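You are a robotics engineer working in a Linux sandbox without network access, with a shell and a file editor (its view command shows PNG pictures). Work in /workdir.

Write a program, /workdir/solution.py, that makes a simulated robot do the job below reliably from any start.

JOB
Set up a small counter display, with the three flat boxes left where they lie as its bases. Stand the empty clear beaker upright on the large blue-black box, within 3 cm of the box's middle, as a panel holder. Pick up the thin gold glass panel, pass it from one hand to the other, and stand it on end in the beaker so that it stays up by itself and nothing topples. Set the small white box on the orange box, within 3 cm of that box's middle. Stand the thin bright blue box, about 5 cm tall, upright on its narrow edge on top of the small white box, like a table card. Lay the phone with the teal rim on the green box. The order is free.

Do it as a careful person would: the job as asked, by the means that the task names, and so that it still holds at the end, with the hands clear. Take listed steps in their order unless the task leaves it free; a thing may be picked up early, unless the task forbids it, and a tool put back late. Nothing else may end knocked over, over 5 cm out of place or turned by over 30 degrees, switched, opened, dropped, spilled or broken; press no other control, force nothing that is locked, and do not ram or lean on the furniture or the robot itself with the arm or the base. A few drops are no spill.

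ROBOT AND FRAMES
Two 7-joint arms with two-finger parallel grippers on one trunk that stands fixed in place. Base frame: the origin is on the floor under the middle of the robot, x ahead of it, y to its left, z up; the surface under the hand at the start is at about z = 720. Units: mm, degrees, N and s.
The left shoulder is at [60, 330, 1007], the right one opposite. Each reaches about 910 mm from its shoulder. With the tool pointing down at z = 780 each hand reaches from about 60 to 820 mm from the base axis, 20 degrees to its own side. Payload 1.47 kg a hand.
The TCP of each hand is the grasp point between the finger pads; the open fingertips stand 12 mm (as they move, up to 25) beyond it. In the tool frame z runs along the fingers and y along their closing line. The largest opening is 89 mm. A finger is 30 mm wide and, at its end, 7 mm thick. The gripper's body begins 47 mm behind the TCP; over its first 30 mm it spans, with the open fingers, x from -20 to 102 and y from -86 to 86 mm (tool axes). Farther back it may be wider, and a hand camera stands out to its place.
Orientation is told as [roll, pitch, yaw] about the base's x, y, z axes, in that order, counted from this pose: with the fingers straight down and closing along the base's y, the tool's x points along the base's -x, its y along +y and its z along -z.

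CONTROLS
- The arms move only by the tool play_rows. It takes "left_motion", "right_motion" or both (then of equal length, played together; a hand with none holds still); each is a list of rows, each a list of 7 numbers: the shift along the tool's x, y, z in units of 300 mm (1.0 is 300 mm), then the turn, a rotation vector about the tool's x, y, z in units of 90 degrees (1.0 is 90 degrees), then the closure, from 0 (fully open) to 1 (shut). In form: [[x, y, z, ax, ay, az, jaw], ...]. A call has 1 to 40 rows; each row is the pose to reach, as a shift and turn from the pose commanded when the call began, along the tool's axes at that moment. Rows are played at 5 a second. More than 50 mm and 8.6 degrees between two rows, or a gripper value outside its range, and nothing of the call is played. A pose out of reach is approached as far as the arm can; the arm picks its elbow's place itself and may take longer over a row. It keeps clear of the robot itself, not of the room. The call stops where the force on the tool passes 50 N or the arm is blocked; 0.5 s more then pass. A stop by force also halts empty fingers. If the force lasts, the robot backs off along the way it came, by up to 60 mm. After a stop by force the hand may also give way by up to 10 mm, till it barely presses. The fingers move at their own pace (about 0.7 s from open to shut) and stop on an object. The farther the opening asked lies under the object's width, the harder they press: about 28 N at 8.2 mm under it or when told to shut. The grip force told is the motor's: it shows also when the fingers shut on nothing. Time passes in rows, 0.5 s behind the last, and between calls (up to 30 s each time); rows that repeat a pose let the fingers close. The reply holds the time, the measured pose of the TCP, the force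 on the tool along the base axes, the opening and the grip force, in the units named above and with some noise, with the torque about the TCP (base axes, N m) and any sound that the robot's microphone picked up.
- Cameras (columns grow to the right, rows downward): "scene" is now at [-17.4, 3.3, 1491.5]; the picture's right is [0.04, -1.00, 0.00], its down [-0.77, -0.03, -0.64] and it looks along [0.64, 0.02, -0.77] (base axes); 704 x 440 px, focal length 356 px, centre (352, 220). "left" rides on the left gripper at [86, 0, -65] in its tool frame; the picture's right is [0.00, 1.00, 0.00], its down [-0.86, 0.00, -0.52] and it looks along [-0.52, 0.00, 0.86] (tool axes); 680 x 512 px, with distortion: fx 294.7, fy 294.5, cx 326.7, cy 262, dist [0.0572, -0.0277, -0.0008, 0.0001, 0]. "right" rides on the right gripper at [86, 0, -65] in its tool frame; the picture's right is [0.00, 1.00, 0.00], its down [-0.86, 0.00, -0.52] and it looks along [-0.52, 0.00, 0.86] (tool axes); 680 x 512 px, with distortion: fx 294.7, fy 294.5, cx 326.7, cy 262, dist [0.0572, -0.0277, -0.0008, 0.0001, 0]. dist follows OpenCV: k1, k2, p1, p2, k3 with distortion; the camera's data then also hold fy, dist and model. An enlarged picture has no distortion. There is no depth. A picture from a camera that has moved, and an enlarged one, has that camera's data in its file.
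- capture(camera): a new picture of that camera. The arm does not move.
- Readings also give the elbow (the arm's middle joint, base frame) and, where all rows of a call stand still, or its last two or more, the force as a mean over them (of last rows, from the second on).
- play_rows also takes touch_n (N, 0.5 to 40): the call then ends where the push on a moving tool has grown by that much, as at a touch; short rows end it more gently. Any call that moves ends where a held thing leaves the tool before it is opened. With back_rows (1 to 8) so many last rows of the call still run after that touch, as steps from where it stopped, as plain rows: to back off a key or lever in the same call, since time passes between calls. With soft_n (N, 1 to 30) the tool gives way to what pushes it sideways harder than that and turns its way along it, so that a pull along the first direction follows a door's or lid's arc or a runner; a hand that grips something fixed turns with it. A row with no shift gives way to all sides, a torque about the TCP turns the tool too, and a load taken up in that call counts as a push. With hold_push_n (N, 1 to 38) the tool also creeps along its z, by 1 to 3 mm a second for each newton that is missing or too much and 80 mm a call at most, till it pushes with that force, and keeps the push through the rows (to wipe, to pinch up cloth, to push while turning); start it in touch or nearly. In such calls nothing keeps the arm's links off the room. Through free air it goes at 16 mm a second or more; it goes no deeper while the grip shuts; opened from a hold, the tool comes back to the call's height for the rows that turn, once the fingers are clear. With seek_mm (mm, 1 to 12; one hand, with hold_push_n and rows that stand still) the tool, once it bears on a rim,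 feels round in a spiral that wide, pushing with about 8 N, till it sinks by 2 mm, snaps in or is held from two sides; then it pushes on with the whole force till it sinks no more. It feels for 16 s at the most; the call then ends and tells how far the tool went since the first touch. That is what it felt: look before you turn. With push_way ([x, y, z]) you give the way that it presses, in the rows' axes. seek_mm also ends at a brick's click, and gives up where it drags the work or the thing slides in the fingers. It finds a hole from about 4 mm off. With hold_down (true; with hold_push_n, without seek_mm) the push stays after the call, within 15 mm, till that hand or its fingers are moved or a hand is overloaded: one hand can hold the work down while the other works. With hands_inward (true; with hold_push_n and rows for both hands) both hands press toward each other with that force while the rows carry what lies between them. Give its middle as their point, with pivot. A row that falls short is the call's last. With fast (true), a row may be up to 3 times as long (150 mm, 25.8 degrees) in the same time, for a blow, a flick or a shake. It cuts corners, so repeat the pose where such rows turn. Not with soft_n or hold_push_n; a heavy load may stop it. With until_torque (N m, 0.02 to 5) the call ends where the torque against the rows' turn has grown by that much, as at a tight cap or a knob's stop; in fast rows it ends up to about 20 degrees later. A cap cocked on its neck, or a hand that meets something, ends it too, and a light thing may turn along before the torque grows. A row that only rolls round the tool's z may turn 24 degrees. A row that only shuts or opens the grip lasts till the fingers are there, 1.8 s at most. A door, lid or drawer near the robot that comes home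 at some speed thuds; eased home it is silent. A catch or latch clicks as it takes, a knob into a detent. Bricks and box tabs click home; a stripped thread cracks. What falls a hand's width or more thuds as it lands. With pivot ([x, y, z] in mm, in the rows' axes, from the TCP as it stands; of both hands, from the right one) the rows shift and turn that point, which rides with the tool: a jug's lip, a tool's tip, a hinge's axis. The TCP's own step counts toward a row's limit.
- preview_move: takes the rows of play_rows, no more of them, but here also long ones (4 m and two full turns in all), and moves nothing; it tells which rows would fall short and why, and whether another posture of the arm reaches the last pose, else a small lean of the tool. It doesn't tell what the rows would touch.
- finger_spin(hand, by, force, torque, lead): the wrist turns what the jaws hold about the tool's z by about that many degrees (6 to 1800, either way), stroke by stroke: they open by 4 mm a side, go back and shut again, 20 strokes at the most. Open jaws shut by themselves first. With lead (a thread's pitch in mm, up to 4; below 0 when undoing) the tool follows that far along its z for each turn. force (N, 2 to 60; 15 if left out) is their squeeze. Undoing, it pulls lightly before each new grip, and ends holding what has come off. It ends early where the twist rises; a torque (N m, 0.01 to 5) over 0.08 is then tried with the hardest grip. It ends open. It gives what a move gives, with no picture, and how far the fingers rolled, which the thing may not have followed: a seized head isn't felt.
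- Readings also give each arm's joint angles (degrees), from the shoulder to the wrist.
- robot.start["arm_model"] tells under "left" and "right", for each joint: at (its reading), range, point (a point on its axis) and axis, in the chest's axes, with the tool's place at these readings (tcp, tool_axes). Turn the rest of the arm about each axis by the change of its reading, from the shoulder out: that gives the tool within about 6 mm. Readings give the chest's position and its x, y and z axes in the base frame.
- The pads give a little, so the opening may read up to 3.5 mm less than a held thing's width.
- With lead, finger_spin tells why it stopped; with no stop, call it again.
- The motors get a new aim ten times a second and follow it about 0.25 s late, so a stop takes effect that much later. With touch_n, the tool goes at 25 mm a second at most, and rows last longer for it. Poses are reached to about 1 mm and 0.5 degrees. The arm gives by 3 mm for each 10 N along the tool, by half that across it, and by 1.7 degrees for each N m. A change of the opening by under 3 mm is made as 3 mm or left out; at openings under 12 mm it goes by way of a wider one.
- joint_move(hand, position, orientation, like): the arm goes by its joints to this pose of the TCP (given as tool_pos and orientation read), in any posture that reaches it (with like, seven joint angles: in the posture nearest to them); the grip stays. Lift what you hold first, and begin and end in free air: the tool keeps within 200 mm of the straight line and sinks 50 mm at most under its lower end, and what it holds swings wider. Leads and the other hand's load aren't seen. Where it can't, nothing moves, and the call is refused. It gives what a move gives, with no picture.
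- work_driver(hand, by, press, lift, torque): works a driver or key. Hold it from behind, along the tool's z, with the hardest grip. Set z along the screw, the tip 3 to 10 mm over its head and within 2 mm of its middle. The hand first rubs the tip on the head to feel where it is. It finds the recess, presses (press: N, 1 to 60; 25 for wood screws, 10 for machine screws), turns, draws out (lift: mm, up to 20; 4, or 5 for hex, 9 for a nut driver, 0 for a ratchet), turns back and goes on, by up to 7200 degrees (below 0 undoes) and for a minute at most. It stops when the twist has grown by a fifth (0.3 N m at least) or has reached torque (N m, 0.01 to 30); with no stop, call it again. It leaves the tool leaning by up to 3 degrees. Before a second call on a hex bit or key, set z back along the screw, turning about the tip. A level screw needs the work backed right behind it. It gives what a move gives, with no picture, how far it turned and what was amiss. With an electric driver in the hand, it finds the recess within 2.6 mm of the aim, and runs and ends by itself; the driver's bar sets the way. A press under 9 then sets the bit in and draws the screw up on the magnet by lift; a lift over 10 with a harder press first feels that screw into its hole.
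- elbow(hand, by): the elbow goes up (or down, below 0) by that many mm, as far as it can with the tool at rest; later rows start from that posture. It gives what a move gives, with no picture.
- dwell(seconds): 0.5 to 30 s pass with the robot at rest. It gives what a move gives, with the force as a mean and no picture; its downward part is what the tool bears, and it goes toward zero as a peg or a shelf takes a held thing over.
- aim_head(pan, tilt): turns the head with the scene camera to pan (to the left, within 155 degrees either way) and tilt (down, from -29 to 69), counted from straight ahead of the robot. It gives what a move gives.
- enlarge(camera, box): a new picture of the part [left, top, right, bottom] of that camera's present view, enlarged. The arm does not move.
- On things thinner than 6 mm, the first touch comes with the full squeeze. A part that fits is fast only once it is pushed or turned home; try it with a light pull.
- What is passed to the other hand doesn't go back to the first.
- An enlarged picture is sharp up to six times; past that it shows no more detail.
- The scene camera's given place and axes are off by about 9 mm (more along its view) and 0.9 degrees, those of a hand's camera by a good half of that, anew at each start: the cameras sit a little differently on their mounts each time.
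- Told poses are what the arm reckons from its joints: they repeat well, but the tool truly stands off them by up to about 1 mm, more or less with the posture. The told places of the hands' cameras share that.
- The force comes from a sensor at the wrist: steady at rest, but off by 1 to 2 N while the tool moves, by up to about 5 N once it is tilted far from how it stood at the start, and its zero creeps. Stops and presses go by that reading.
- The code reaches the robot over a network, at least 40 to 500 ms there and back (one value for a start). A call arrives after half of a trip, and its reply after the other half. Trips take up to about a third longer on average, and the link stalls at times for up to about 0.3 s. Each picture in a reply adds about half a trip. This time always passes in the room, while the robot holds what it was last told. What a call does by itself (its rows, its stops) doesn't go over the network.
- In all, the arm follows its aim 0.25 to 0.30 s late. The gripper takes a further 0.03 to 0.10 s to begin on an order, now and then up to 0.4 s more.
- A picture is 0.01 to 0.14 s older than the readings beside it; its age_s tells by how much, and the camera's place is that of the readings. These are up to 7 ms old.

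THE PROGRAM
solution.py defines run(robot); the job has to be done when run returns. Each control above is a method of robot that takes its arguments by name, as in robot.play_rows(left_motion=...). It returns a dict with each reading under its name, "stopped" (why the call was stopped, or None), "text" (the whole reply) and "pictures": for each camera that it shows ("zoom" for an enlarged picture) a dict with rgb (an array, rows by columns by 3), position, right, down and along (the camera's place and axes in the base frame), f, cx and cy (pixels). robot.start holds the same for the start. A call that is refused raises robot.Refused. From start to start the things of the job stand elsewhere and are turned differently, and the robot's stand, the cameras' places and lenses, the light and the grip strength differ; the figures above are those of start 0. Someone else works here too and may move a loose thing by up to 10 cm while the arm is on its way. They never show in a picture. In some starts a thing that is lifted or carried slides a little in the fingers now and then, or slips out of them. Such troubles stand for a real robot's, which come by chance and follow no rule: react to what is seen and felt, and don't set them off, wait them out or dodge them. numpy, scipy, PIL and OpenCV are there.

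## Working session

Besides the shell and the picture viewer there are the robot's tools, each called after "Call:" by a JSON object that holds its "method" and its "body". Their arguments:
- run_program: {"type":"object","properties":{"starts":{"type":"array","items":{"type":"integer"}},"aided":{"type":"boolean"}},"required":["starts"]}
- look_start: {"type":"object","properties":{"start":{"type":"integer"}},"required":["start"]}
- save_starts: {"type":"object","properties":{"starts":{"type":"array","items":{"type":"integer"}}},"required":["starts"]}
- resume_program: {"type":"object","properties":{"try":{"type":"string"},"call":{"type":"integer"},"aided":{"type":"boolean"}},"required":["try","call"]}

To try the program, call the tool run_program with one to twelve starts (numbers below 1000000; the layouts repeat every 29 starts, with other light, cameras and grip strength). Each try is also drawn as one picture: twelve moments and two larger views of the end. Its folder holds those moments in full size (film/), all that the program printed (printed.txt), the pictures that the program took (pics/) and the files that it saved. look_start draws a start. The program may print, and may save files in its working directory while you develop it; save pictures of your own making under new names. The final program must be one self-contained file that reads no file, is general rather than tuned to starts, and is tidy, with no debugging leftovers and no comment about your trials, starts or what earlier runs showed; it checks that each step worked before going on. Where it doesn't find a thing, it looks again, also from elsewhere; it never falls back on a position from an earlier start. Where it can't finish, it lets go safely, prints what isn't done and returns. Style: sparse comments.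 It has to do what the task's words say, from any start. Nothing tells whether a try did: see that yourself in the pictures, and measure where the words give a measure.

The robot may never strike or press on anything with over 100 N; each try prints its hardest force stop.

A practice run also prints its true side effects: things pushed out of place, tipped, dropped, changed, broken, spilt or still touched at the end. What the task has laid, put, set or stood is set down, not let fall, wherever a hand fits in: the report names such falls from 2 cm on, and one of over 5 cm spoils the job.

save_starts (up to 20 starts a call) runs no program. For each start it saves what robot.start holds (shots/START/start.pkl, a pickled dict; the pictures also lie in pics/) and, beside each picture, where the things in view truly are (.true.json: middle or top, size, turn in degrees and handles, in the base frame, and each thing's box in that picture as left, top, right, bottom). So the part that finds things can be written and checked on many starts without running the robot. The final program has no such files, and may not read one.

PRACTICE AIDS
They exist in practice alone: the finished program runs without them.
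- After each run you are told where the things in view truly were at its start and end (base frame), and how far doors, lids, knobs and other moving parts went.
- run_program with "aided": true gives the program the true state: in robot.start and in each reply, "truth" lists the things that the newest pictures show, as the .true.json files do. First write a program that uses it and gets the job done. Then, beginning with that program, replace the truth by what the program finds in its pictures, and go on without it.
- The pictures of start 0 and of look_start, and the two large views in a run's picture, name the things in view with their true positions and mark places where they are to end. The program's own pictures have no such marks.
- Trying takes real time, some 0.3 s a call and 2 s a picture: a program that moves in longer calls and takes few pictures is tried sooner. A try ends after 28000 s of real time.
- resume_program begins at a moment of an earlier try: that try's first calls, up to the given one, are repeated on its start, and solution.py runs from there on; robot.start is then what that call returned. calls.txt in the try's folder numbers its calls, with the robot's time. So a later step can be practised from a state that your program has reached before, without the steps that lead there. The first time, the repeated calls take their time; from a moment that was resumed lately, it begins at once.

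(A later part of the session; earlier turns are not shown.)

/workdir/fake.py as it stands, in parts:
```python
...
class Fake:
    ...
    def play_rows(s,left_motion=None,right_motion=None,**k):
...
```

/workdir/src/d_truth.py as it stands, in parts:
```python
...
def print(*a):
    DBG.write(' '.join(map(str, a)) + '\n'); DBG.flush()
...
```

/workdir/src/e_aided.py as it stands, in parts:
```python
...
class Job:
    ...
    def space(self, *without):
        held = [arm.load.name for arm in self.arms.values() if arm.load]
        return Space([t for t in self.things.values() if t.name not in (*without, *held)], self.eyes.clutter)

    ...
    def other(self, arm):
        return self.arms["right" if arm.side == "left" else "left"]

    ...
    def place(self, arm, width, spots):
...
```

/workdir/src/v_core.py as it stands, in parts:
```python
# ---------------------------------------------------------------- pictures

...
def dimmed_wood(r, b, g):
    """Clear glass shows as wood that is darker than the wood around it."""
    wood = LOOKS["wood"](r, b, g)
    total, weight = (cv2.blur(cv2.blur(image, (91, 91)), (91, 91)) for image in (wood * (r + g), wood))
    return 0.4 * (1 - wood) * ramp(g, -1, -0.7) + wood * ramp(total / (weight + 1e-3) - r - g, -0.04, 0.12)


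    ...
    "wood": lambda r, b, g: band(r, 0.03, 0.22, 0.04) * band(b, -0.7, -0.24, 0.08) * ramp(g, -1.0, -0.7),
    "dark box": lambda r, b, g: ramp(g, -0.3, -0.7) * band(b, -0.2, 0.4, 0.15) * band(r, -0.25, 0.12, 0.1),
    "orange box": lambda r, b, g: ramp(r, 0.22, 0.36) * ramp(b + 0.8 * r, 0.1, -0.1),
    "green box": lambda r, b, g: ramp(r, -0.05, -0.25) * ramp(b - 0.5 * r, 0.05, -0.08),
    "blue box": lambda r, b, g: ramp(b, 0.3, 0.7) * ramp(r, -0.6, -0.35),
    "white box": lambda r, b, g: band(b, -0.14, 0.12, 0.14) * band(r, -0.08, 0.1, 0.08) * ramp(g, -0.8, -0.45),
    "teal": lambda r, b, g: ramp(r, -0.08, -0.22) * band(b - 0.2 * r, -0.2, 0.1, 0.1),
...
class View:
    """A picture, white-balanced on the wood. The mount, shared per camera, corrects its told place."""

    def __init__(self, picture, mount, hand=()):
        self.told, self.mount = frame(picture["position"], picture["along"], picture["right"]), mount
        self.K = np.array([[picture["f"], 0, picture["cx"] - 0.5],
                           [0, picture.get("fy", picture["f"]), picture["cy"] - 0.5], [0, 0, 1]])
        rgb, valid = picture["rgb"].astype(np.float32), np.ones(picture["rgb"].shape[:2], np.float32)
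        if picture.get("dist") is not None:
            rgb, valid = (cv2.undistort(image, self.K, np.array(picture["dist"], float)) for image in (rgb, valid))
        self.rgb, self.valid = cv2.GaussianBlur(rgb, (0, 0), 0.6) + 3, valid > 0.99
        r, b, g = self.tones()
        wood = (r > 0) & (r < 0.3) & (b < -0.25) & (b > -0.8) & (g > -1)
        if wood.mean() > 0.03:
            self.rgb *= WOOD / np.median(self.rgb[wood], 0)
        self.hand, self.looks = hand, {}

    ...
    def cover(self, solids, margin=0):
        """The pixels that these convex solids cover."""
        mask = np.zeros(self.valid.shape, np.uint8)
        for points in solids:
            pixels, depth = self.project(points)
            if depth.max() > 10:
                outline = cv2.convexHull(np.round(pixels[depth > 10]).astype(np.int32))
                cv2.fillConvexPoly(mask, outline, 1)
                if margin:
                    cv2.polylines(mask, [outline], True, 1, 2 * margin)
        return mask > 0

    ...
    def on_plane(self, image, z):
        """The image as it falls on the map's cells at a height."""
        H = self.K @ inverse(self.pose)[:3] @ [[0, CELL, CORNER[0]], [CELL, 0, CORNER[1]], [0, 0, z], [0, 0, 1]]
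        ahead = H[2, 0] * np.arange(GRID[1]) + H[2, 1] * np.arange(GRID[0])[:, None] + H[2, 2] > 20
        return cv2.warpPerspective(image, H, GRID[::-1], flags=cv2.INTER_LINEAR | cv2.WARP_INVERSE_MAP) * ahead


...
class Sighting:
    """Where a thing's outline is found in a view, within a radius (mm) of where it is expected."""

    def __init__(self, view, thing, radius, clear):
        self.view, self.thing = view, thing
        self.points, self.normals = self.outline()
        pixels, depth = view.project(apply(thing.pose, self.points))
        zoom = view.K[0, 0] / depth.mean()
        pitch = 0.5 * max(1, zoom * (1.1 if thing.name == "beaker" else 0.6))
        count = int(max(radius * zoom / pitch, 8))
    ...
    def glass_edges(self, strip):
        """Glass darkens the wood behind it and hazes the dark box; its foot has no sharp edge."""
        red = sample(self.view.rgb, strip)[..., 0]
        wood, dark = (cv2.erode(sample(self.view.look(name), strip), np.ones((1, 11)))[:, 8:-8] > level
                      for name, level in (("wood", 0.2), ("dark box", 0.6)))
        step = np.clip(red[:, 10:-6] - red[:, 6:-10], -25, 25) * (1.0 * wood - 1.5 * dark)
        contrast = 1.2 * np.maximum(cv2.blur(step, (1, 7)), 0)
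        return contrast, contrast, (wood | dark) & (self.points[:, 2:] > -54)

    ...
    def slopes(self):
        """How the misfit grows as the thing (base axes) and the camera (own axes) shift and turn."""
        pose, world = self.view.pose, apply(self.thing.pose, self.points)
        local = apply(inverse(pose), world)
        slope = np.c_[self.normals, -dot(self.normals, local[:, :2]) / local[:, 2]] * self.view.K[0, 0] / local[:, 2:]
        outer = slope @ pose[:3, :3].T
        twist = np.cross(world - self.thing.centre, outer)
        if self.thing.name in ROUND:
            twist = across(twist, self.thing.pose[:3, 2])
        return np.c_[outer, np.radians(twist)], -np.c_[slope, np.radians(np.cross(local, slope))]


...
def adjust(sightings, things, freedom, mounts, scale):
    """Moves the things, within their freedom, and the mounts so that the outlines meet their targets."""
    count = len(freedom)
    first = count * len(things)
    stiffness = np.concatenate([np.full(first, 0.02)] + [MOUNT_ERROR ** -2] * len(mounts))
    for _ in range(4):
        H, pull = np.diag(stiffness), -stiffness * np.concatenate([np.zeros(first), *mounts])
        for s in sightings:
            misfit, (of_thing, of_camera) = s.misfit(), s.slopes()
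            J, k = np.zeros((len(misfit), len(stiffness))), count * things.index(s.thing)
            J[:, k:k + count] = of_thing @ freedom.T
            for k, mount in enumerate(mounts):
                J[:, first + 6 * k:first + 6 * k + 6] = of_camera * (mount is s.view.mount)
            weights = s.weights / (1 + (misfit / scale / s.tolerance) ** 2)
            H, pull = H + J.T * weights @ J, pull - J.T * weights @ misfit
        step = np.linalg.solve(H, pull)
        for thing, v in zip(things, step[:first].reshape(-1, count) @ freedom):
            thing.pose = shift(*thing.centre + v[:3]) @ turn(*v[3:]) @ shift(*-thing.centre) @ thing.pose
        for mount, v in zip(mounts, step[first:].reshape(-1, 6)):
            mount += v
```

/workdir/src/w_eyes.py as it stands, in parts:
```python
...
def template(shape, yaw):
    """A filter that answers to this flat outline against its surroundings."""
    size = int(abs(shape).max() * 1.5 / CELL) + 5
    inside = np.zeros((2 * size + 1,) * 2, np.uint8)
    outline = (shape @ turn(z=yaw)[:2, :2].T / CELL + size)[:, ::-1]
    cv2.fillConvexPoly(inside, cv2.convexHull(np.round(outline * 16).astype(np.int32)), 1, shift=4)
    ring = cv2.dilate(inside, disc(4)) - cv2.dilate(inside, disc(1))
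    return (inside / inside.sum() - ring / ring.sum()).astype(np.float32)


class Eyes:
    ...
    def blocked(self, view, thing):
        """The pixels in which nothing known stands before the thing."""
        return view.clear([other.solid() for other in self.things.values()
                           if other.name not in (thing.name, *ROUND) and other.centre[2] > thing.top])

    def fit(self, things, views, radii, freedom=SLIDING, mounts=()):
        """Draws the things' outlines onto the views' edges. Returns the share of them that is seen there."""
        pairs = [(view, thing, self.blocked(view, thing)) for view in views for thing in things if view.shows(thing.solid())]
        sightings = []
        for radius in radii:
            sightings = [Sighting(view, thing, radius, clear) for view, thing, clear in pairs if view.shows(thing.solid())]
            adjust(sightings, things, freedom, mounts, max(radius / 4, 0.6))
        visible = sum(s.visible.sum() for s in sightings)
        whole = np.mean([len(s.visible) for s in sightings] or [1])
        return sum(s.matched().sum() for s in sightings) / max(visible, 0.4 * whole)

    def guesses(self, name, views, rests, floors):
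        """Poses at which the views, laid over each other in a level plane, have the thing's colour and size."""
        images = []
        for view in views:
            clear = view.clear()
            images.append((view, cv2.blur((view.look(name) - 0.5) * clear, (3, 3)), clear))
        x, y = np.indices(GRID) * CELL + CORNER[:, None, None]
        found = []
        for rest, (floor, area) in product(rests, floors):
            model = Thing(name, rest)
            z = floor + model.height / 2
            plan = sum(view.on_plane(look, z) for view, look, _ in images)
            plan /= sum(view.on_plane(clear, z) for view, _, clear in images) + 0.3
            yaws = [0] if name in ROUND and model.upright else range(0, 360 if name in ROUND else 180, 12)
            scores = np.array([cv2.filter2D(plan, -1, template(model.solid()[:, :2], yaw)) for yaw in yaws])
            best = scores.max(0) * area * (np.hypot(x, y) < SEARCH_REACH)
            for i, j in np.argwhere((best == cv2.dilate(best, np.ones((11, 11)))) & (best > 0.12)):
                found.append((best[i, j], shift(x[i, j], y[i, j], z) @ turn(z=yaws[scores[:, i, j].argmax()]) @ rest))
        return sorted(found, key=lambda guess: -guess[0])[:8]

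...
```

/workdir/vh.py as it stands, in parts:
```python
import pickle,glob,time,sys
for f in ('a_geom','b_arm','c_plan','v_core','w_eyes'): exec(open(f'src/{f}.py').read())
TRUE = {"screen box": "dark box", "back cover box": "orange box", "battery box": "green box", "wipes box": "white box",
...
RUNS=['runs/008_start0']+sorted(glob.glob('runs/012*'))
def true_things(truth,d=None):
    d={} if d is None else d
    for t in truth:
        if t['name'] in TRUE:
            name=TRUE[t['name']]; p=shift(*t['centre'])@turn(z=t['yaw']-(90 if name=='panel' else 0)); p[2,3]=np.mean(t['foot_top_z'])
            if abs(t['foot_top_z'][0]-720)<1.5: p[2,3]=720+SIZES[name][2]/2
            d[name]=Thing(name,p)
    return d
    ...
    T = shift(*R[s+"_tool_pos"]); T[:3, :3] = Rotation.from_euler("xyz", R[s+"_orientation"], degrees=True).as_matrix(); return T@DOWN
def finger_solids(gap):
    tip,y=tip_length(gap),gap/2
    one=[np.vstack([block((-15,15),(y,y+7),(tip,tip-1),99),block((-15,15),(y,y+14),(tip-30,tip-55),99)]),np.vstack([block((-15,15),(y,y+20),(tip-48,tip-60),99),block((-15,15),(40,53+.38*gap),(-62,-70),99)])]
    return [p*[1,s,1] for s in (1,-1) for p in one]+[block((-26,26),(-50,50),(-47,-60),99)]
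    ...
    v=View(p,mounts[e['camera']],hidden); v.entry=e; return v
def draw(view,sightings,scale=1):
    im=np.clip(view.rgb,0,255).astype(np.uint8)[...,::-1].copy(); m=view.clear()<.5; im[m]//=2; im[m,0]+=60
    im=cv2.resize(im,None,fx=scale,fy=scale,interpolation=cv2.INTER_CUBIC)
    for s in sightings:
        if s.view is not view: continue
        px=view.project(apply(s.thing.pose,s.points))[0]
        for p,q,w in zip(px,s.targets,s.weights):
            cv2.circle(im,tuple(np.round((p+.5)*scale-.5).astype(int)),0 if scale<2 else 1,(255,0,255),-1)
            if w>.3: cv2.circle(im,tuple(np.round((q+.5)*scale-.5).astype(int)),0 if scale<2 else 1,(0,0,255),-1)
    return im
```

View /workdir/v/m.png

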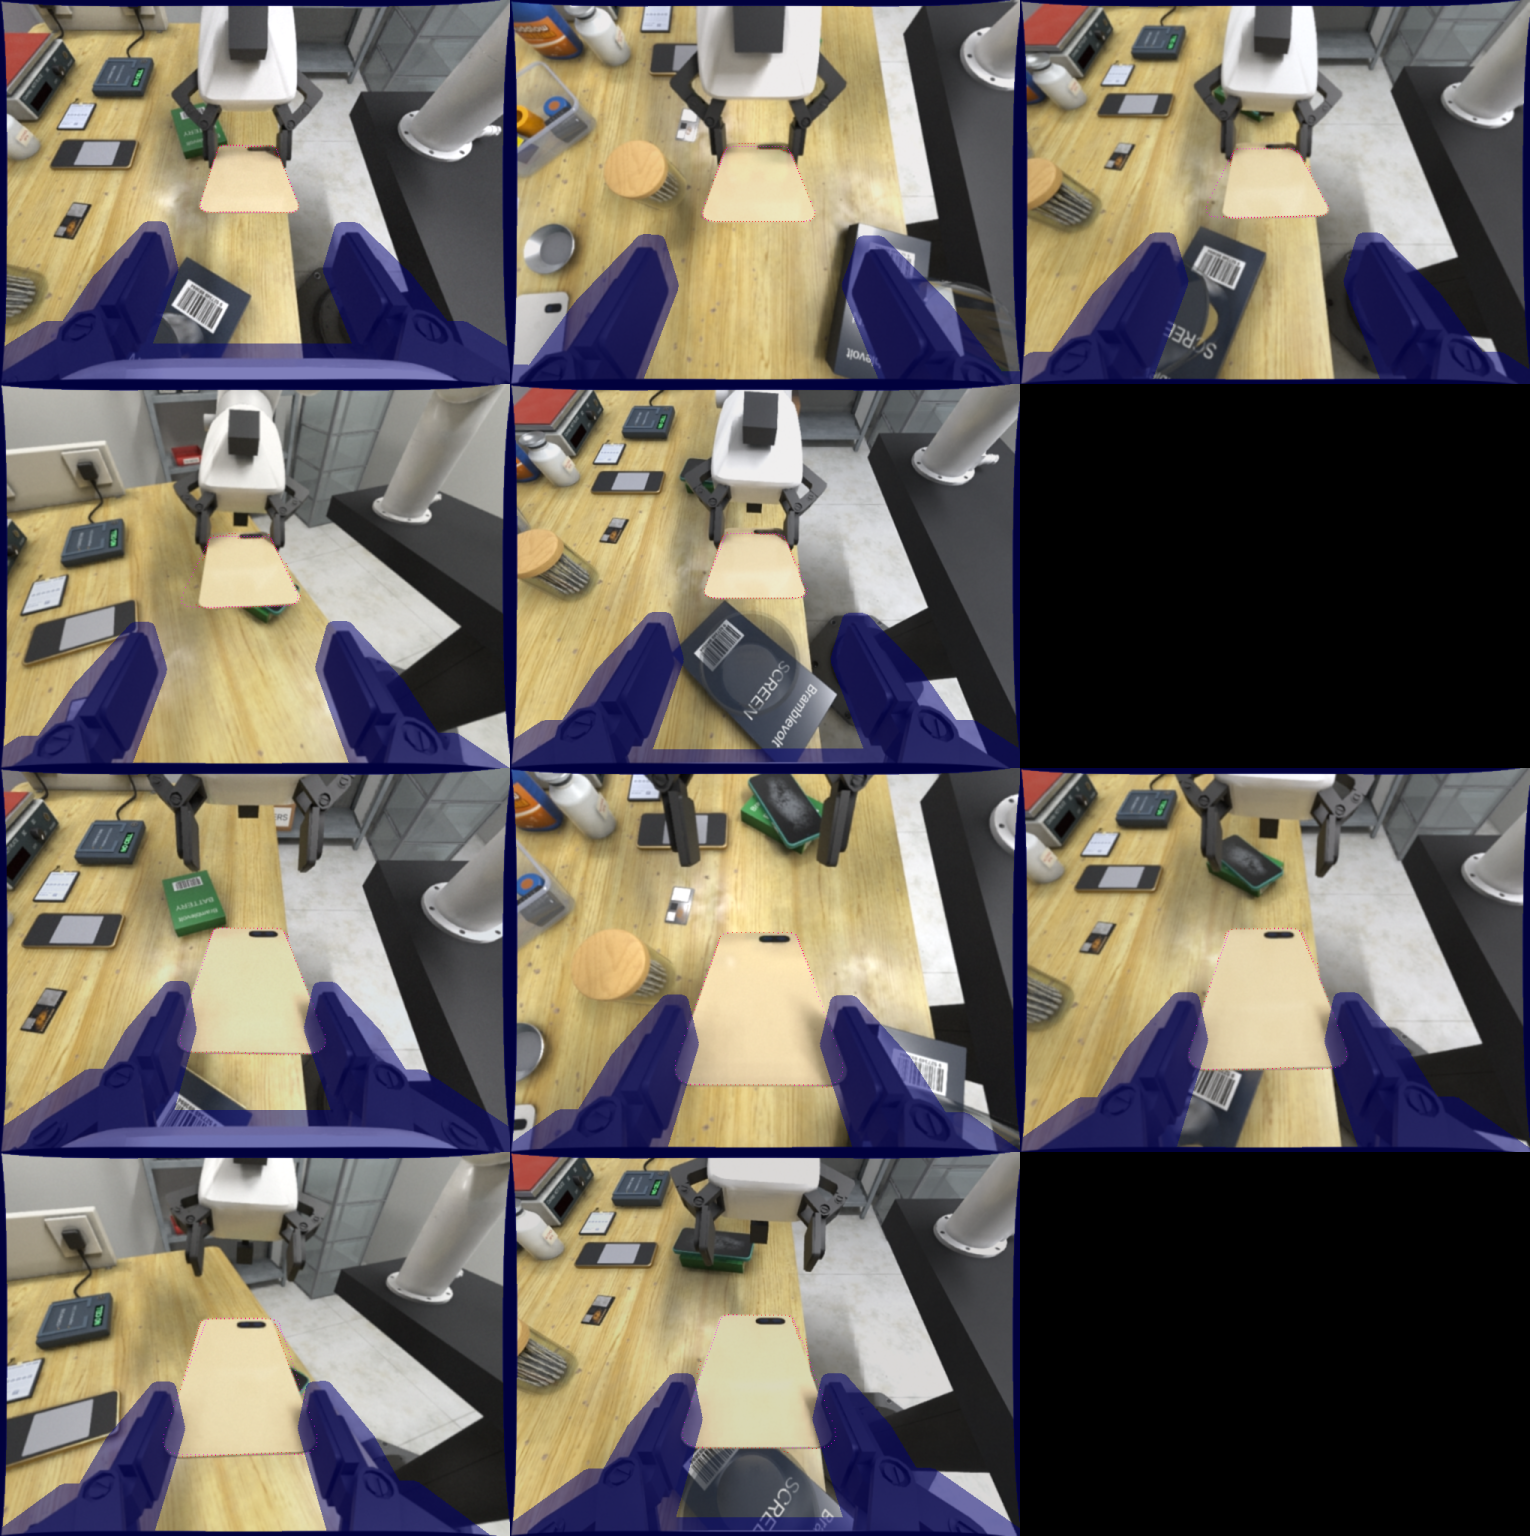

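```bash
cd /workdir; cp -r src src_aided; cat > src/a_geom.py <<'E'
"""Sets up the counter display: beaker with panel, white box with blue card, phone."""
from itertools import product

import cv2
import numpy as np
from scipy.spatial.transform import Rotation

TABLE = 720.0
OPEN = 88.7
SIZES = {
    "dark box": (100, 190, 35), "orange box": (95, 180, 25), "green box": (85, 120, 22),
    "white box": (42, 46, 26), "blue box": (15, 62, 50), "phone": (71, 148, 8),
    "panel": (71, 149, 2), "beaker": (80, 80, 115), "stand": (74, 74, 0),
}
CORNER_RADIUS = {"phone": 9, "panel": 9, "beaker": 40, "stand": 37}
BEAKER_PROFILE = ((0.965, -55), (1, 57.5))
BEAKER_FACETS = 14
BASES = ("dark box", "orange box", "green box")
ROUND = ("beaker", "stand")
GOALS = {"beaker": "dark box", "phone": "green box", "white box": "orange box", "blue box": "white box", "panel": "beaker"}


class Trouble(Exception):
    """A step did not go as planned."""


# ---------------------------------------------------------------- geometry

UP = np.array([0.0, 0.0, 1.0])
inverse = np.linalg.inv


def norm(v):
    return np.linalg.norm(v, axis=-1)


def unit(v):
    return v / np.maximum(norm(v), 1e-9)[..., None]


def dot(a, b):
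    return np.sum(a * b, axis=-1)


def across(v, axis):
    return v - axis * dot(v, axis)[..., None]


def shift(x=0.0, y=0.0, z=0.0):
    T = np.eye(4)
    T[:3, 3] = x, y, z
    return T


def turn(x=0.0, y=0.0, z=0.0):
    T = np.eye(4)
    T[:3, :3] = cv2.Rodrigues(np.radians([x, y, z]))[0]
    return T


def about(point, T):
    return shift(*point) @ T @ shift(*np.negative(point))


def frame(position, z, x):
    T = shift(*position)
    T[:3, 2] = unit(np.asarray(z, float))
    T[:3, 0] = unit(across(np.asarray(x, float), T[:3, 2]))
    T[:3, 1] = np.cross(T[:3, 2], T[:3, 0])
    return T


def apply(T, points):
    return points @ np.swapaxes(T[..., :3, :3], -1, -2) + T[..., None, :3, 3]


def apart(A, B):
    """Distance and angle between two poses."""
    cosine = (np.sum(A[:3, :3] * B[:3, :3]) - 1) / 2
    return norm(A[:3, 3] - B[:3, 3]), np.degrees(np.arccos(np.clip(cosine, -1, 1)))


def blend(A, B, t):
    rotvec = Rotation.from_matrix(A[:3, :3].T @ B[:3, :3]).as_rotvec(degrees=True)
    return shift(*(t * (B[:3, 3] - A[:3, 3]))) @ A @ turn(*(t * rotvec))


def heading(v):
    return np.degrees(np.arctan2(v[1], v[0]))


def block(x, y, z, step=np.inf):
    """Points on the surface of a box given by its three ranges."""
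    axes = [np.linspace(a, b, max(int(np.ceil(abs(b - a) / step)), 1) + 1) for a, b in (x, y, z)]
    points = np.array(list(product(*axes)))
    return points[((points == points.min(0)) | (points == points.max(0))).any(1)]


DOWN = turn(y=180)


class Thing:
    def __init__(self, name, pose, size=None):
        self.name, self.pose = name, pose
        self.size = np.array(SIZES[name] if size is None else size, float)
        half, radius = self.size / 2, CORNER_RADIUS.get(name, 0)
        arc = np.linspace(0, np.pi / 2, 1 + radius // 3)
        quarter = half[:2] - radius + radius * np.c_[np.cos(arc), np.sin(arc)]
        ring = np.unique(np.vstack([quarter * sign for sign in product((1, -1), repeat=2)]).round(6), axis=0)
        profile = BEAKER_PROFILE if name == "beaker" else ((1, -half[2]), (1, half[2]))
        self.corners = np.vstack([np.c_[ring * scale, np.full(len(ring), z)] for scale, z in profile])
        self.skin = self.corners if name in ROUND else block(*zip(-half, half), step=25)

    @property
    def centre(self):
        return self.pose[:3, 3]

    @property
    def height(self):
        return np.abs(self.pose[2, :3]) @ self.size

    @property
    def top(self):
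        return self.centre[2] + self.height / 2

    @property
    def foot(self):
        return self.centre[2] - self.height / 2

    @property
    def upright(self):
        return abs(self.pose[2, 2]) > 0.97

    def solid(self):
        return apply(self.pose, self.corners)

    def visible_corners(self):
        """Of the white box only the top stands out from what is around it."""
        return self.corners[np.argsort(self.solid()[:, 2])[4:]] if self.name == "white box" else self.corners

    def offset_from(self, other):
        return norm(self.centre[:2] - other.centre[:2])


E
cat > src/b_arm.py <<'E'
# ---------------------------------------------------------------- arms

def tip_length(gap):
    """How far the fingertips stand beyond the TCP; the linkage carries them forward as it shuts."""
    return np.sqrt(55.0 ** 2 - (gap / 2 - 9) ** 2) - 30.0


def finger_points(gap):
    tip, y = tip_length(gap), gap / 2
    one = np.vstack([block((-15, 15), (y, y + 7), (tip - 14, tip), 10),
                     block((-15, 15), (y, y + 14), (tip - 50, tip - 18), 16)])
    return np.vstack([one, one * [1, -1, 1]])


def link_points(gap):
    return np.array([[x, y, z] for x in (-15, 15) for y, z in
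                     zip(np.linspace(gap / 2 + 20, 53 + 0.38 * gap, 4), np.linspace(-34, -62, 4))])


def body_points(gap):
    wrist = [[48 * np.cos(a), 48 * np.sin(a), z] for a in np.arange(10) * np.pi / 5 for z in (-130, -170, -210)]
    return np.vstack([link_points(gap), link_points(gap) * [1, -1, 1], wrist,
                      block((-26, 26), (-50, 50), (-100, -47), 20),
                      block((-55, -35), (-15, 15), (-120, -72), 30),
                      block((70, 104), (-15, 15), (-85, -47), 20)])


UNDERSIDE = 66 * unit(np.array([(x, y, -1.0) for x, y in product((-1.2, 0, 1.2), repeat=2)]))


class Arm:
    UPPER, FORE, OFFSET, TOOL = 297.7, 351.2, 76.0, 247.0
    SPAN, ROLL = 634.0, 162.0

    def __init__(self, robot, readings, side):
        self.robot, self.readings, self.side = robot, readings, side
        self.sign = 1 if side == "left" else -1
        self.shoulder = np.add(readings["chest position"], readings["arm_model"][side]["point"][0])
        self.opening = OPEN
        self.load = self.in_hand = None

    def read(self, name):
        return self.readings[f"{self.side}_{name}"]

    @property
    def pose(self):
        T = shift(*self.read("tool_pos"))
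        T[:3, :3] = Rotation.from_euler("xyz", self.read("orientation"), degrees=True).as_matrix()
        return T @ DOWN

    @property
    def gap(self):
        return self.read("finger_gap")

    def holds(self):
        return self.gap > self.opening + 1.5 and self.read("gripper_force") > 5

    def solids(self):
        """The hand as convex parts, for masking it in pictures."""
        finger = finger_points(self.gap)
        finger = finger[finger[:, 1] > 0]
        link = np.vstack([link_points(self.gap), block((-15, 15), (self.gap / 2, 45), (-48, -62))])
        parts = [part * [1, side, 1] for part in (finger, link) for side in (1, -1)]
        return [apply(self.pose, part) for part in (*parts, block((-26, 26), (-50, 50), (-250, -47)))]

    def wrist(self, position, z):
        """Shoulder-to-wrist span, direction of the wrist offset and wrist bend, with the elbow up."""
        back = self.shoulder - position + self.TOOL * z
        inward = unit(across(back, z))
        span = norm(back - self.OFFSET * inward)
        for _ in range(3):
            line = self.OFFSET * inward - back
            length = np.clip(norm(line), 100, self.UPPER + self.FORE - 1)
            line = unit(line)
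            slope = np.arccos((length ** 2 + self.FORE ** 2 - self.UPPER ** 2) / (2 * length * self.FORE))
            slope = (slope + np.radians(12.7))[..., None]
            fore = line * np.cos(slope) - unit(across(UP, line)) * np.sin(slope)
            inward = -unit(across(fore, z))
        bend = np.degrees(np.arctan2(norm(np.cross(fore, z)), dot(fore, z)))
        return span, inward, np.where(dot(inward, back) < 0, -bend, bend)

    def posture(self, T):
        span, inward, bend = self.wrist(T[..., :3, 3], T[..., :3, 2])
        roll = self.sign * np.degrees(np.arctan2(-dot(inward, T[..., :3, 1]), -dot(inward, T[..., :3, 0])))
        return span, roll, bend

    def strain(self, T):
        """Cost of holding these poses; infinite where the arm cannot."""
        span, roll, bend = self.posture(T)
        cost = np.maximum(span - 610, 0) / 12 + np.maximum(abs(roll) - 135, 0) / 15 + np.maximum(40 - bend, 0) / 10
        return np.where((span < self.SPAN) & (span > 230) & (abs(roll) < self.ROLL) & (bend > 20), cost, np.inf)

    def outline(self, poses, gap):
        """Points on the hand, the wrist and the forearm at these poses."""
        position, z = poses[:, :3, 3], poses[:, :3, 2]
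        centre = position - self.TOOL * z
        wrist = centre + self.OFFSET * self.wrist(position, z)[1]
        fore = unit(self.shoulder + [0, 0, 120] - wrist)
        joints = np.stack([centre] + [wrist + d * fore for d in (0, 50, 100, 150, 200)], 1)
        links = (joints[:, :, None] + UNDERSIDE).reshape(len(poses), -1, 3)
        return np.concatenate([apply(poses, body_points(gap)), links], 1)

    def pulled_in(self, position, z):
        for _ in range(40):
            excess = self.wrist(position, z)[0] - self.SPAN
            if excess < 0.1:
                break
            position = position + max(excess, 1) * unit(across(self.shoulder - position, UP))
        return position

    def route(self, goal, height):
        """Poses up to the height, across and down to the goal, the wrist rolling the way it can."""
        start = self.pose
        first, last = self.posture(start)[1], self.posture(goal)[1]
        first += 360 * np.round((self.read("joint angles")[6] - first) / 360)
        a, b = start[:3, 3], goal[:3, 3]
        high_a, high_b = (np.array([p[0], p[1], max(p[2], height)]) for p in (a, b))
        path = []
        for p, q, t0, t1 in ((a, high_a, 0, 0), (high_a, high_b, 0, 1), (high_b, b, 1, 1)):
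            count = norm(q - p) / 20 + (t1 - t0) * (abs(last - first) + apart(start, goal)[1]) / 15
            for s in np.linspace(0, 1, int(np.ceil(count)) + 1)[1:]:
                t = t0 + s * (t1 - t0)
                z = unit(start[:3, 2] * (1 - t) + goal[:3, 2] * t)
                position = self.pulled_in(p + s * (q - p), z)
                roll = first + t * (last - first)
                path.append(frame(position, z, -self.wrist(position, z)[1]) @ turn(z=-self.sign * roll))
        return path[:-1] + [goal]

    def note(self, reply):
        self.readings.update(reply)
        if self.load:
            self.load.pose = self.pose @ self.in_hand

    def call(self, poses, **options):
        base, rows = inverse(self.pose), []
        for T in poses:
            step = base @ T
            rotvec = Rotation.from_matrix(step[:3, :3]).as_rotvec(degrees=True)
            rows.append([*(step[:3, 3] / 300).tolist(), *(rotvec / 90).tolist(), float(1 - self.opening / OPEN)])
        self.note(self.robot.play_rows(**{f"{self.side}_motion": rows}, **options))
        if self.load and not self.holds():
            raise Trouble(f"the {self.load.name} slipped out of the {self.side} hand")
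        return self.readings["stopped"]

    def follow(self, path, pace=1.0, **options):
        """Plays the path with eased ends. Returns why it was stopped, or None."""
        path = [self.pose] + list(path)
        steps = [max(d / 44, a / 7.5, 1e-6) / pace for d, a in (apart(A, B) for A, B in zip(path, path[1:]))]
        marks = np.concatenate([[0], np.cumsum(steps)])
        rows = np.arange(int(np.ceil(marks[-1])) + (0 if options else 2))
        speed = np.minimum(np.minimum(rows, rows[::-1]) + 1, 1 if options else 3)
        poses = []
        for mark in np.cumsum(speed) / speed.sum() * marks[-1]:
            k = min(np.searchsorted(marks, mark) - 1, len(steps) - 1)
            poses.append(blend(path[k], path[k + 1], (mark - marks[k]) / steps[k]))
        count = next((k for k, T in enumerate(poses[:40]) if apart(self.pose, T)[1] > 168), min(len(poses), 40))
        stopped = self.call(poses[:count], **options)
        distance, angle = apart(self.pose, poses[count - 1])
        if stopped or distance > (12 if poses[count:] else 5.5) or angle > 4:
            return stopped or "it fell short"
        return self.follow(poses[count - 1:], pace, **options) if poses[count:] else None

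    def move(self, path, pace=1.0):
        stopped = self.follow(path, pace)
        if stopped:
            raise Trouble(f"the {self.side} arm stopped: {stopped}")

    def feel(self, path, step, force=4.0):
        """Moves along the path in short rows; tells whether something was touched."""
        stopped = self.follow(path, step / 44, touch_n=force)
        if stopped and "as much as was asked" not in stopped:
            raise Trouble(f"the {self.side} arm stopped: {stopped}")
        return bool(stopped)

    def rise(self, by, pace=0.6):
        z = self.pose[:3, 2]
        goal = shift(*self.pulled_in(self.pose[:3, 3] + by * UP, z) - self.pose[:3, 3]) @ self.pose
        self.move([goal], pace)

    def set_opening(self, opening, rows=1):
        """Drives the fingers to an opening, over several rows for a gentle pace."""
        stages = np.linspace(self.gap, min(opening, OPEN), rows + 1)[1:]
        self.opening = stages[-1]
        motion = [[0.0] * 6 + [float(np.clip(1 - gap / OPEN, 0, 1))] for gap in [*stages, stages[-1]]]
        self.note(self.robot.play_rows(**{f"{self.side}_motion": motion}))

    def raise_elbow(self):
        position, z = self.pose[:3, 3], self.pose[:3, 2]
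        line = unit(position - self.TOOL * z + self.OFFSET * self.wrist(position, z)[1] - self.shoulder)
        if unit(across(self.read("elbow") - self.shoulder, line)) @ unit(across(UP, line)) < np.cos(np.radians(30)):
            self.note(self.robot.elbow(hand=self.side, by=200))

    def unwind(self):
        """Undoes a twist between the shoulder's joints, which would run the first into its limit."""
        joints = self.read("joint angles")
        like = [-self.sign * heading(self.pose[:3, 3] - self.shoulder), 0, 0, joints[3], 0, joints[5], self.posture(self.pose)[1]]
        if abs(joints[0] - like[0]) > 25:
            try:
                self.note(self.robot.joint_move(hand=self.side, position=self.read("tool_pos"),
                                                orientation=self.read("orientation"), like=[float(a) for a in like]))
            except self.robot.Refused:
                self.raise_elbow()


E
cat > src/c_plan.py <<'E'
# ---------------------------------------------------------------- free space and grasps

CELL, CORNER, GRID = 4.0, np.array([100.0, -800.0]), (250, 400)
MAP_X, MAP_Y = np.indices(GRID) * CELL + CORNER[:, None, None]
HOVER = 70.0
GRIP_DEPTH = {"phone": 10, "white box": 20, "blue box": 32, "beaker": 40, "panel": 16}


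def cells(points):
    index = np.clip(np.round((points[..., :2] - CORNER) / CELL).astype(int), 0, np.subtract(GRID, 1))
    return index[..., 0], index[..., 1]


def disc(radius):
    return cv2.getStructuringElement(cv2.MORPH_ELLIPSE, (2 * int(radius) + 1,) * 2)


def footprint(thing, margin=0):
    mask = np.zeros(GRID, np.uint8)
    outline = np.stack(cells(thing.solid())[::-1], 1).astype(np.int32)
    cv2.fillConvexPoly(mask, cv2.convexHull(outline), 1)
    return cv2.dilate(mask, disc(margin / CELL)) > 0


class Heights:
    """A height map of obstacles that tells how far sets of points keep from them."""
    RADII = (0, 4, 8, 12, 20, 32)

    def __init__(self, heights):
        self.maps = [cv2.dilate(heights.astype(np.float32), disc(r / CELL)) for r in self.RADII]

    def clearance(self, world):
        index, z = cells(world), world[..., 2]
        best = np.clip(z - self.maps[0][index], -20, 40)
        for radius, heights in zip(self.RADII[1:], self.maps[1:]):
            best = np.minimum(best, np.hypot(radius - 2, np.maximum(z - heights[index], 0)))
        return best.min(-1)


class Space:
    """Known things are hard obstacles; the clutter map errs on the tall side, so it only costs."""

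    def __init__(self, things, clutter):
        heights = np.zeros(GRID)
        for thing in things:
            standing_panel = thing.name == "panel" and not thing.upright
            heights = np.maximum(heights, footprint(thing, 20 * standing_panel) * (thing.top + 10 * standing_panel))
        self.known, self.clutter = Heights(heights), Heights(clutter)

    def cost(self, points):
        known, clutter = self.known.clearance(points), self.clutter.clearance(points)
        cost = (np.maximum(24 - known, 0) / 7) ** 2 + (np.maximum(12 - clutter, 0) / 8) ** 2
        return np.where(known > 3, cost, np.inf)

    def hand_cost(self, arm, poses, gap, floor=TABLE):
        body, fingers = arm.outline(poses, gap), apply(poses, finger_points(gap))
        low = body[..., 2].min(-1) - floor
        cost = self.cost(np.concatenate([body, fingers], 1)) + (np.maximum(20 - low, 0) / 5) ** 2
        return np.where((low > 8) & (fingers[..., 2].min(-1) > floor - 2), cost, np.inf)


class Grasp:
    def __init__(self, pose, in_hand, width, cost, on_floor):
        self.pose, self.in_hand, self.width, self.cost, self.on_floor = pose, in_hand, width, cost, on_floor
        self.opening = min(width + 34, OPEN)


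def closing_lines(thing):
    """Directions across which a thing fits the jaws, each with its width."""
    if thing.name in ROUND and thing.upright:
        return [(turn(z=a)[:3, 0], thing.size[0]) for a in range(0, 360, 15)]
    level = np.argsort(abs(thing.pose[2, :3]))[:2]
    if thing.name == "blue box" and thing.upright:
        level = [0]
    return [(sign * thing.pose[:3, k], thing.size[k]) for k in level for sign in (1, -1) if thing.size[k] <= 80]


def touches_palm(thing, in_hand):
    x, y, z = apply(in_hand, thing.skin).T
    return np.any((z < -41) & (abs(y) < 55) & ((abs(x) < 30) | (abs(x - 87) < 24)))


def grasps(thing, floor, slides):
    """Grips from above, slid along the thing and leaning. A twisted one lets the jaws turn it into line."""
    pad = np.array(list(product(np.arange(-15, 15.1), np.arange(-36, 0.1))))
    axis = np.argmax(abs(thing.pose[2, :3]))
    upward, half = thing.pose[:3, axis] * np.sign(thing.pose[2, axis]), thing.size[axis] / 2
    twists = (0,) if thing.name in ROUND else (0, -4, 4, -8, 8) + (-14, 14) * (thing.name == "phone")
    skews = (0, -3, 3, -6, 6) if thing.foot > floor + 30 else (0,)
    found = []
    for (line, width), lean in product(closing_lines(thing), (0, 10, -10, 20, -20, 30, -30, 38, -38, 46, -46)):
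        sine, cosine = np.sin(np.radians(lean)), np.cos(np.radians(lean))
        lowest = floor + 1 + 15 * abs(sine)
        tip = max(thing.centre[2] + half - GRIP_DEPTH[thing.name] * cosine, lowest)
        along, depth = pad[:, 0] * cosine + pad[:, 1] * sine, pad[:, 1] * cosine - pad[:, 0] * sine
        touching = abs(tip - depth - thing.centre[2]) < half + 0.5
        if not touching.any():
            continue
        reach_in = shift(-along[touching].mean(), 0, thing.centre[2] - tip) @ turn(y=lean) @ shift(z=-tip_length(width))
        for (slide, slide_cost), skew in product(slides, skews):
            contact = frame(thing.centre, -upward, np.cross(line, -upward)) @ shift(slide)
            in_hand = inverse(contact @ turn(x=skew) @ reach_in) @ thing.pose
            if not touches_palm(thing, in_hand):
                cost = slide_cost + (lean / 22) ** 2 + (skew / 3) ** 2
                found += [Grasp(contact @ turn(z=twist) @ turn(x=skew) @ reach_in, in_hand, width,
                                cost + (twist / 3.5) ** 2, tip == lowest) for twist in twists]
    return found


def reach_cost(arm, poses, rise=HOVER):
    return arm.strain(poses) + arm.strain(shift(z=rise) @ poses) / 2


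def cheapest(costs, count):
    return [k for k in np.argsort(costs)[:count] if np.isfinite(costs[k])]


def rank_grasps(arm, candidates, space, floor):
    """The grasps that this arm can make, as (cost, grasp), cheapest first."""
    ranked = []
    for opening in {g.opening for g in candidates}:
        group = [g for g in candidates if g.opening == opening]
        poses = np.array([g.pose for g in group])
        costs = np.array([g.cost for g in group]) + reach_cost(arm, poses)
        rows = cheapest(costs, 900)
        if rows:
            ranked += zip(costs[rows] + space.hand_cost(arm, poses[rows], opening, floor), [group[k] for k in rows])
    return sorted((pair for pair in ranked if np.isfinite(pair[0])), key=lambda pair: pair[0])[:80]


class Spots:
    """Poses in which a thing may be set down, with their costs."""

    def __init__(self, thing, poses, costs, space, floor):
        self.space, self.floor = space, floor
        poses = np.reshape(poses, (-1, 4, 4))
        costs = np.array(costs) + space.cost(apply(poses, thing.skin))
        keep = cheapest(costs, 600)
        self.poses, self.costs = poses[keep], costs[keep]

    def best(self, arm, in_hand, width):
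        """The cost and the thing's pose for the best spot, held like this."""
        tools = self.poses @ inverse(in_hand)
        costs = np.where(tools[:, 2, 2] < -0.55, self.costs + reach_cost(arm, tools), np.inf)
        rows = cheapest(costs, 60)
        if not rows:
            return np.inf, None
        costs = costs[rows] + self.space.hand_cost(arm, tools[rows], min(width + 20, OPEN), self.floor)
        return costs.min(), self.poses[rows[np.argmin(costs)]]


E
cat > src/d_view.py <<'E'
# ---------------------------------------------------------------- pictures

WOOD = np.array([198, 175, 115], np.float32)


def ramp(x, a, b):
    return np.clip((x - a) / (b - a), 0, 1)


def band(x, a, b, soft):
    return ramp(x, a - soft, a) * ramp(x, b + soft, b)


def dimmed_wood(r, b, g):
    """Clear glass shows as wood that is darker than the wood around it."""
    wood = LOOKS["wood"](r, b, g)
    total, weight = (cv2.blur(cv2.blur(image, (111, 111)), (111, 111)) for image in (wood * (r + g), wood))
    return 0.4 * (1 - wood) * ramp(g, -1, -0.7) + wood * ramp(total / (weight + 1e-3) - r - g, -0.04, 0.12)


# How much a pixel looks like a thing, from log(red / green), log(blue / green) and log(green / wood's green).
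LOOKS = {
    "wood": lambda r, b, g: band(r, 0.03, 0.22, 0.04) * band(b, -0.7, -0.24, 0.08) * ramp(g, -1.0, -0.7),
    "dark box": lambda r, b, g: ramp(g, -0.3, -0.7) * band(b, -0.2, 0.4, 0.15) * band(r, -0.25, 0.12, 0.1),
    "orange box": lambda r, b, g: ramp(r, 0.22, 0.36) * ramp(b + 0.8 * r, 0.1, -0.1),
    "green box": lambda r, b, g: ramp(r, -0.05, -0.25) * ramp(b - 0.5 * r, 0.05, -0.08),
    "blue box": lambda r, b, g: ramp(b, 0.3, 0.7) * ramp(r, -0.6, -0.35),
    "white box": lambda r, b, g: band(b, -0.06, 0.14, 0.16) * band(r, -0.08, 0.08, 0.08) * ramp(g, -0.5, -0.15),
    "teal": lambda r, b, g: ramp(r, -0.08, -0.22) * band(b - 0.2 * r, -0.2, 0.1, 0.1),
    "phone": lambda r, b, g: np.maximum(ramp(g, -0.2, -0.7) * ramp(b, -0.35, -0.2), LOOKS["teal"](r, b, g)),
    "panel": lambda r, b, g: band(b, -0.29, -0.15, 0.1) * band(r, 0.05, 0.17, 0.04) * ramp(g, -0.9, -0.6),
    "beaker": dimmed_wood,
}


def sample(image, pixels):
    pixels = pixels.astype(np.float32)
    return cv2.remap(image, pixels[..., 0], pixels[..., 1], cv2.INTER_LINEAR)


class View:
    """A picture, white-balanced on the wood. The mount, shared per camera, corrects its told place."""

    def __init__(self, picture, mount, hands, things):
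        self.told, self.mount = frame(picture["position"], picture["along"], picture["right"]), mount
        self.K = np.array([[picture["f"], 0, picture["cx"] - 0.5],
                           [0, picture.get("fy", picture["f"]), picture["cy"] - 0.5], [0, 0, 1]])
        rgb, valid = picture["rgb"].astype(np.float32), np.ones(picture["rgb"].shape[:2], np.float32)
        if picture.get("dist") is not None:
            rgb, valid = (cv2.undistort(image, self.K, np.array(picture["dist"], float)) for image in (rgb, valid))
        self.rgb, self.valid = cv2.GaussianBlur(rgb, (0, 0), 0.6) + 3, valid > 0.99
        r, b, g = self.tones()
        wood = (r > 0) & (r < 0.3) & (b < -0.25) & (b > -0.8) & (g > -1) & ~self.cover(things)
        if wood.mean() > 0.03:
            self.rgb *= WOOD / np.median(self.rgb[wood], 0)
        self.hands, self.looks = hands, {}

    def tones(self):
        red, green, blue = cv2.split(np.log(self.rgb))
        return red - green, blue - green, green - np.log(WOOD[1])

    def look(self, name):
        if name not in self.looks:
            printed = self.look("white box") / 2 if name in BASES else 0
            self.looks[name] = np.maximum(LOOKS[name](*self.tones()), printed).astype(np.float32)
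        return self.looks[name]

    @property
    def pose(self):
        return self.told @ shift(*self.mount[:3]) @ turn(*self.mount[3:])

    def project(self, points):
        local = apply(inverse(self.pose), points) @ self.K.T
        return local[..., :2] / np.maximum(local[..., 2:], 5), local[..., 2]

    def shows(self, points):
        pixels, depth = self.project(points)
        return depth.min() > 15 and (pixels.max(0) > 0).all() and (pixels.min(0) < self.valid.shape[::-1]).all()

    def cover(self, solids, margin=0):
        """The pixels that these convex solids cover."""
        mask = np.zeros(self.valid.shape, np.uint8)
        for points in solids:
            pixels, depth = self.project(points)
            if depth.max() > 10:
                outline = cv2.convexHull(np.round(pixels[depth > 10].clip(-2e4, 2e4)).astype(np.int32))
                cv2.fillConvexPoly(mask, outline, 1)
                if margin:
                    cv2.polylines(mask, [outline], True, 1, 2 * margin)
        return mask > 0

    def clear(self, solids=()):
        return (self.valid & ~self.cover(self.hands, 6) & ~self.cover(solids, 2)).astype(np.float32)

    def on_plane(self, image, z):
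        """The image as it falls on the map's cells at a height."""
        H = self.K @ inverse(self.pose)[:3] @ [[0, CELL, CORNER[0]], [CELL, 0, CORNER[1]], [0, 0, z], [0, 0, 1]]
        ahead = H[2, 0] * np.arange(GRID[1]) + H[2, 1] * np.arange(GRID[0])[:, None] + H[2, 2] > 20
        return cv2.warpPerspective(image, H, GRID[::-1], flags=cv2.INTER_LINEAR | cv2.WARP_INVERSE_MAP) * ahead


class Sighting:
    """Where a thing's outline is found in a view, within a radius (mm) of where it is expected."""
    INNER, OUTER = np.s_[:, 2:-14], np.s_[:, 14:-2]

    def __init__(self, view, thing, radius, clear):
        self.view, self.thing = view, thing
        self.points, self.normals = self.outline()
        pixels, depth = view.project(apply(thing.pose, self.points))
        zoom = view.K[0, 0] / depth.mean()
        pitch = 0.5 * max(1, zoom * (1.1 if thing.name == "beaker" else 0.6))
        count = int(max(radius * zoom / pitch, 8))
        steps = np.arange(-count - 8, count + 9) * pitch
        strip = pixels[:, None] + steps[:, None] * self.normals[:, None]
        contrast, response, visible = (self.glass_edges if thing.name == "beaker" else self.edges)(strip)
        clear = sample(clear, strip) > 0.99
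        visible, steps = visible & clear[self.INNER] & clear[self.OUTER], steps[8:-8]
        best = np.argmax(response * visible * (1 - 0.5 * (steps / steps[-1]) ** 2), 1)
        rows = np.arange(len(best))
        near = np.clip(best[:, None] + np.arange(-3, 4), 0, len(steps) - 1)
        peak = contrast[rows[:, None], near] ** 4 + 1e-9
        self.targets = pixels + (np.sum(steps[near] * peak, 1) / peak.sum(1))[:, None] * self.normals
        self.visible, self.tolerance = visible[:, count], 1 + 0.8 * zoom
        self.weights = ramp((response * visible)[rows, best], 3, 10) * self.visible

    def outline(self):
        """Evenly spread points of the thing on its silhouette, with their outward normals in the picture."""
        corners = self.thing.visible_corners()
        pixels = self.view.project(apply(self.thing.pose, corners))[0]
        ring = cv2.convexHull(pixels.astype(np.float32), returnPoints=False).ravel()
        sides = pixels[np.roll(ring, -1)] - pixels[ring]
        marks = np.concatenate([[0], np.cumsum(norm(sides))])
        at = np.linspace(0, marks[-1], int(np.clip(marks[-1] / 4, 24, 120)), endpoint=False) + 1e-3
        k = np.clip(np.searchsorted(marks, at) - 1, 0, len(ring) - 1)
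        t = ((at - marks[k]) / (marks[k + 1] - marks[k]))[:, None]
        return corners[ring[k]] * (1 - t) + corners[np.roll(ring, -1)[k]] * t, unit(sides[k][:, ::-1] * [1, -1])

    def edges(self, strip):
        colour = sample(self.view.rgb, strip) * ([1.4, 0.4, 0.4] if self.thing.name == "phone" else 1)
        contrast = norm(cv2.blur(colour[:, 10:-6] - colour[:, 6:-10], (1, 3)))
        like = cv2.blur(sample(self.view.look(self.thing.name), strip), (5, 3))
        return contrast, contrast * np.maximum(0.15 + like[self.INNER] - like[self.OUTER], 0), True

    def glass_edges(self, strip):
        """Glass darkens the wood behind it and hazes the dark box; its foot has no sharp edge."""
        red = sample(self.view.rgb, strip)[..., 0]
        wood, dark = (cv2.erode(sample(self.view.look(name), strip), np.ones((1, 11)))[:, 8:-8] > level
                      for name, level in (("wood", 0.2), ("dark box", 0.6)))
        step = np.clip(red[:, 10:-6] - red[:, 6:-10], -25, 25) * (1.0 * wood - 1.5 * dark)
        contrast = 1.2 * np.maximum(cv2.blur(step, (1, 7)), 0)
        return contrast, contrast, (wood | dark) & (self.points[:, 2:] > BEAKER_PROFILE[0][1] + 1)

    def misfit(self):
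        return dot(self.view.project(apply(self.thing.pose, self.points))[0] - self.targets, self.normals)

    def matched(self):
        """How many points of the outline lie on an edge of the right colour."""
        matched = self.weights * (abs(self.misfit()) < self.tolerance)
        if self.thing.name != "phone":
            return matched.sum()
        rim = sample(self.view.look("teal"), self.targets[:, None] - np.arange(4)[:, None] * self.normals[:, None])
        return matched.sum() * (0.3 + 0.7 * ramp(matched @ rim.max(1) / (matched.sum() + 1), 0.03, 0.25))

    def slopes(self):
        """How the misfit grows as the thing (base axes) and the camera (own axes) shift and turn."""
        pose, world = self.view.pose, apply(self.thing.pose, self.points)
        local = apply(inverse(pose), world)
        slope = np.c_[self.normals, -dot(self.normals, local[:, :2]) / local[:, 2]] * self.view.K[0, 0] / local[:, 2:]
        outer = slope @ pose[:3, :3].T
        twist = np.cross(world - self.thing.centre, outer)
        if self.thing.name in ROUND:
            twist = across(twist, self.thing.pose[:3, 2])
        return np.c_[outer, np.radians(twist)], -np.c_[slope, np.radians(np.cross(local, slope))]


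# Rows are the ways in which a thing may differ from its expected pose, each by its likely amount.
SLIDING = 10 * np.eye(6)[[0, 1, 5]]
LEVEL = 10 * np.eye(6)[[0, 1, 2, 5]]
MOUNT_ERROR = np.array([6, 6, 8, 0.7, 0.7, 0.7])


def adjust(sightings, things, freedom, moved, mounts, scale):
    """Moves the things, within their freedom, and the mounts so that the outlines meet their targets."""
    count = len(freedom)
    stiffness = np.concatenate([np.ones(len(moved))] + [MOUNT_ERROR ** -2] * len(mounts))
    for _ in range(4):
        H, pull = np.diag(stiffness), -stiffness * np.concatenate([moved, *mounts])
        for s in sightings:
            misfit, (of_thing, of_camera) = s.misfit(), s.slopes()
            J = np.hstack([of_thing @ freedom.T * (thing is s.thing) for thing in things] +
                          [of_camera * (mount is s.view.mount) for mount in mounts])
            weights = s.weights / (1 + (misfit / scale / s.tolerance) ** 2) / s.tolerance ** 2
            H, pull = H + J.T * weights @ J, pull - J.T * weights @ misfit
        step = np.linalg.solve(H, pull)
        moved += step[:len(moved)]
        for thing, v in zip(things, step[:len(moved)].reshape(-1, count) @ freedom):
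            thing.pose = shift(*v[:3]) @ about(thing.centre, turn(*v[3:])) @ thing.pose
        for mount, v in zip(mounts, step[len(moved):].reshape(-1, 6)):
            mount += v


E
cat > src/e_eyes.py <<'E'
# ---------------------------------------------------------------- finding things

LEVELS = TABLE + np.array([0, 8, 16, 28, 40, 55, 70, 90, 110, 135, 160, 190, 220, 260])
REACHABLE = np.hypot(MAP_X, MAP_Y) < 980
FLAT = np.eye(4)


def template(shape, yaw):
    """A filter that answers to this flat outline against its surroundings."""
    size = int(abs(shape).max() * 1.5 / CELL) + 5
    inside = np.zeros((2 * size + 1,) * 2, np.uint8)
    outline = (shape @ turn(z=yaw)[:2, :2].T / CELL + size)[:, ::-1]
    cv2.fillConvexPoly(inside, cv2.convexHull(np.round(outline * 16).astype(np.int32)), 1, shift=4)
    ring = cv2.dilate(inside, disc(4)) - cv2.dilate(inside, disc(1))
    return (inside / inside.sum() - ring / ring.sum()).astype(np.float32)


class Eyes:
    def __init__(self, robot, arms):
        self.robot, self.arms, self.things = robot, arms, {}
        self.mounts = {camera: np.zeros(6) for camera in ("scene", *arms)}
        self.free = np.zeros((len(LEVELS), *GRID), bool)
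        self.clutter, self.scene = np.zeros(GRID), None

    def look(self, camera, box=None):
        reply = self.robot.capture(camera=camera) if box is None else self.robot.enlarge(camera=camera, box=box)
        hands = [solid for arm in self.arms.values() for solid in arm.solids()]
        return View(next(iter(reply["pictures"].values())), self.mounts[camera], hands,
                    [thing.solid() for thing in self.things.values()])

    def close_up(self, point, span):
        """The scene camera's enlarged view of a stretch of that many mm around a point."""
        self.scene = self.scene or self.look("scene")
        (pixel,), (depth,) = self.scene.project(np.array([point], float))
        limit = np.array(self.scene.valid.shape[::-1])
        size = limit * np.clip(span * self.scene.K[0, 0] / depth / limit[0], 1 / 6, 1)
        corner = np.clip(pixel - size / 2, 0, limit - size)
        return self.look("scene", [int(v) for v in (*corner, *corner + size)])

    def overview(self):
        return [self.close_up((520, y, TABLE), 800) for y in (230, -230)]

    def unblocked(self, view, thing):
        """The pixels in which nothing known stands before the thing."""
        return view.clear([other.solid() for other in self.things.values()
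                           if other.name not in (thing.name, "beaker") and other.centre[2] > thing.top])

    def fit(self, things, views, radii, freedom=SLIDING, mounts=()):
        """Draws the things' outlines onto the views' edges. Returns the share of them that is seen there."""
        pairs = [(view, thing, self.unblocked(view, thing)) for view in views for thing in things if view.shows(thing.solid())]
        moved = np.zeros(len(things) * len(freedom))
        for radius in radii:
            sightings = [Sighting(view, thing, radius, clear) for view, thing, clear in pairs if view.shows(thing.solid())]
            adjust(sightings, things, freedom, moved, mounts, max(radius / 4, 0.6))
        visible = sum(s.visible.sum() for s in sightings)
        return sum(s.matched() for s in sightings) / max([visible, 1] + [0.4 * len(s.visible) for s in sightings])

    def guesses(self, name, views, rests=(FLAT,), floors=((TABLE, True),)):
        """Poses at which the views, laid over each other in a level plane, have the thing's colour and size."""
        found = []
        for rest, (floor, area) in product(rests, floors):
            model = Thing(name, rest)
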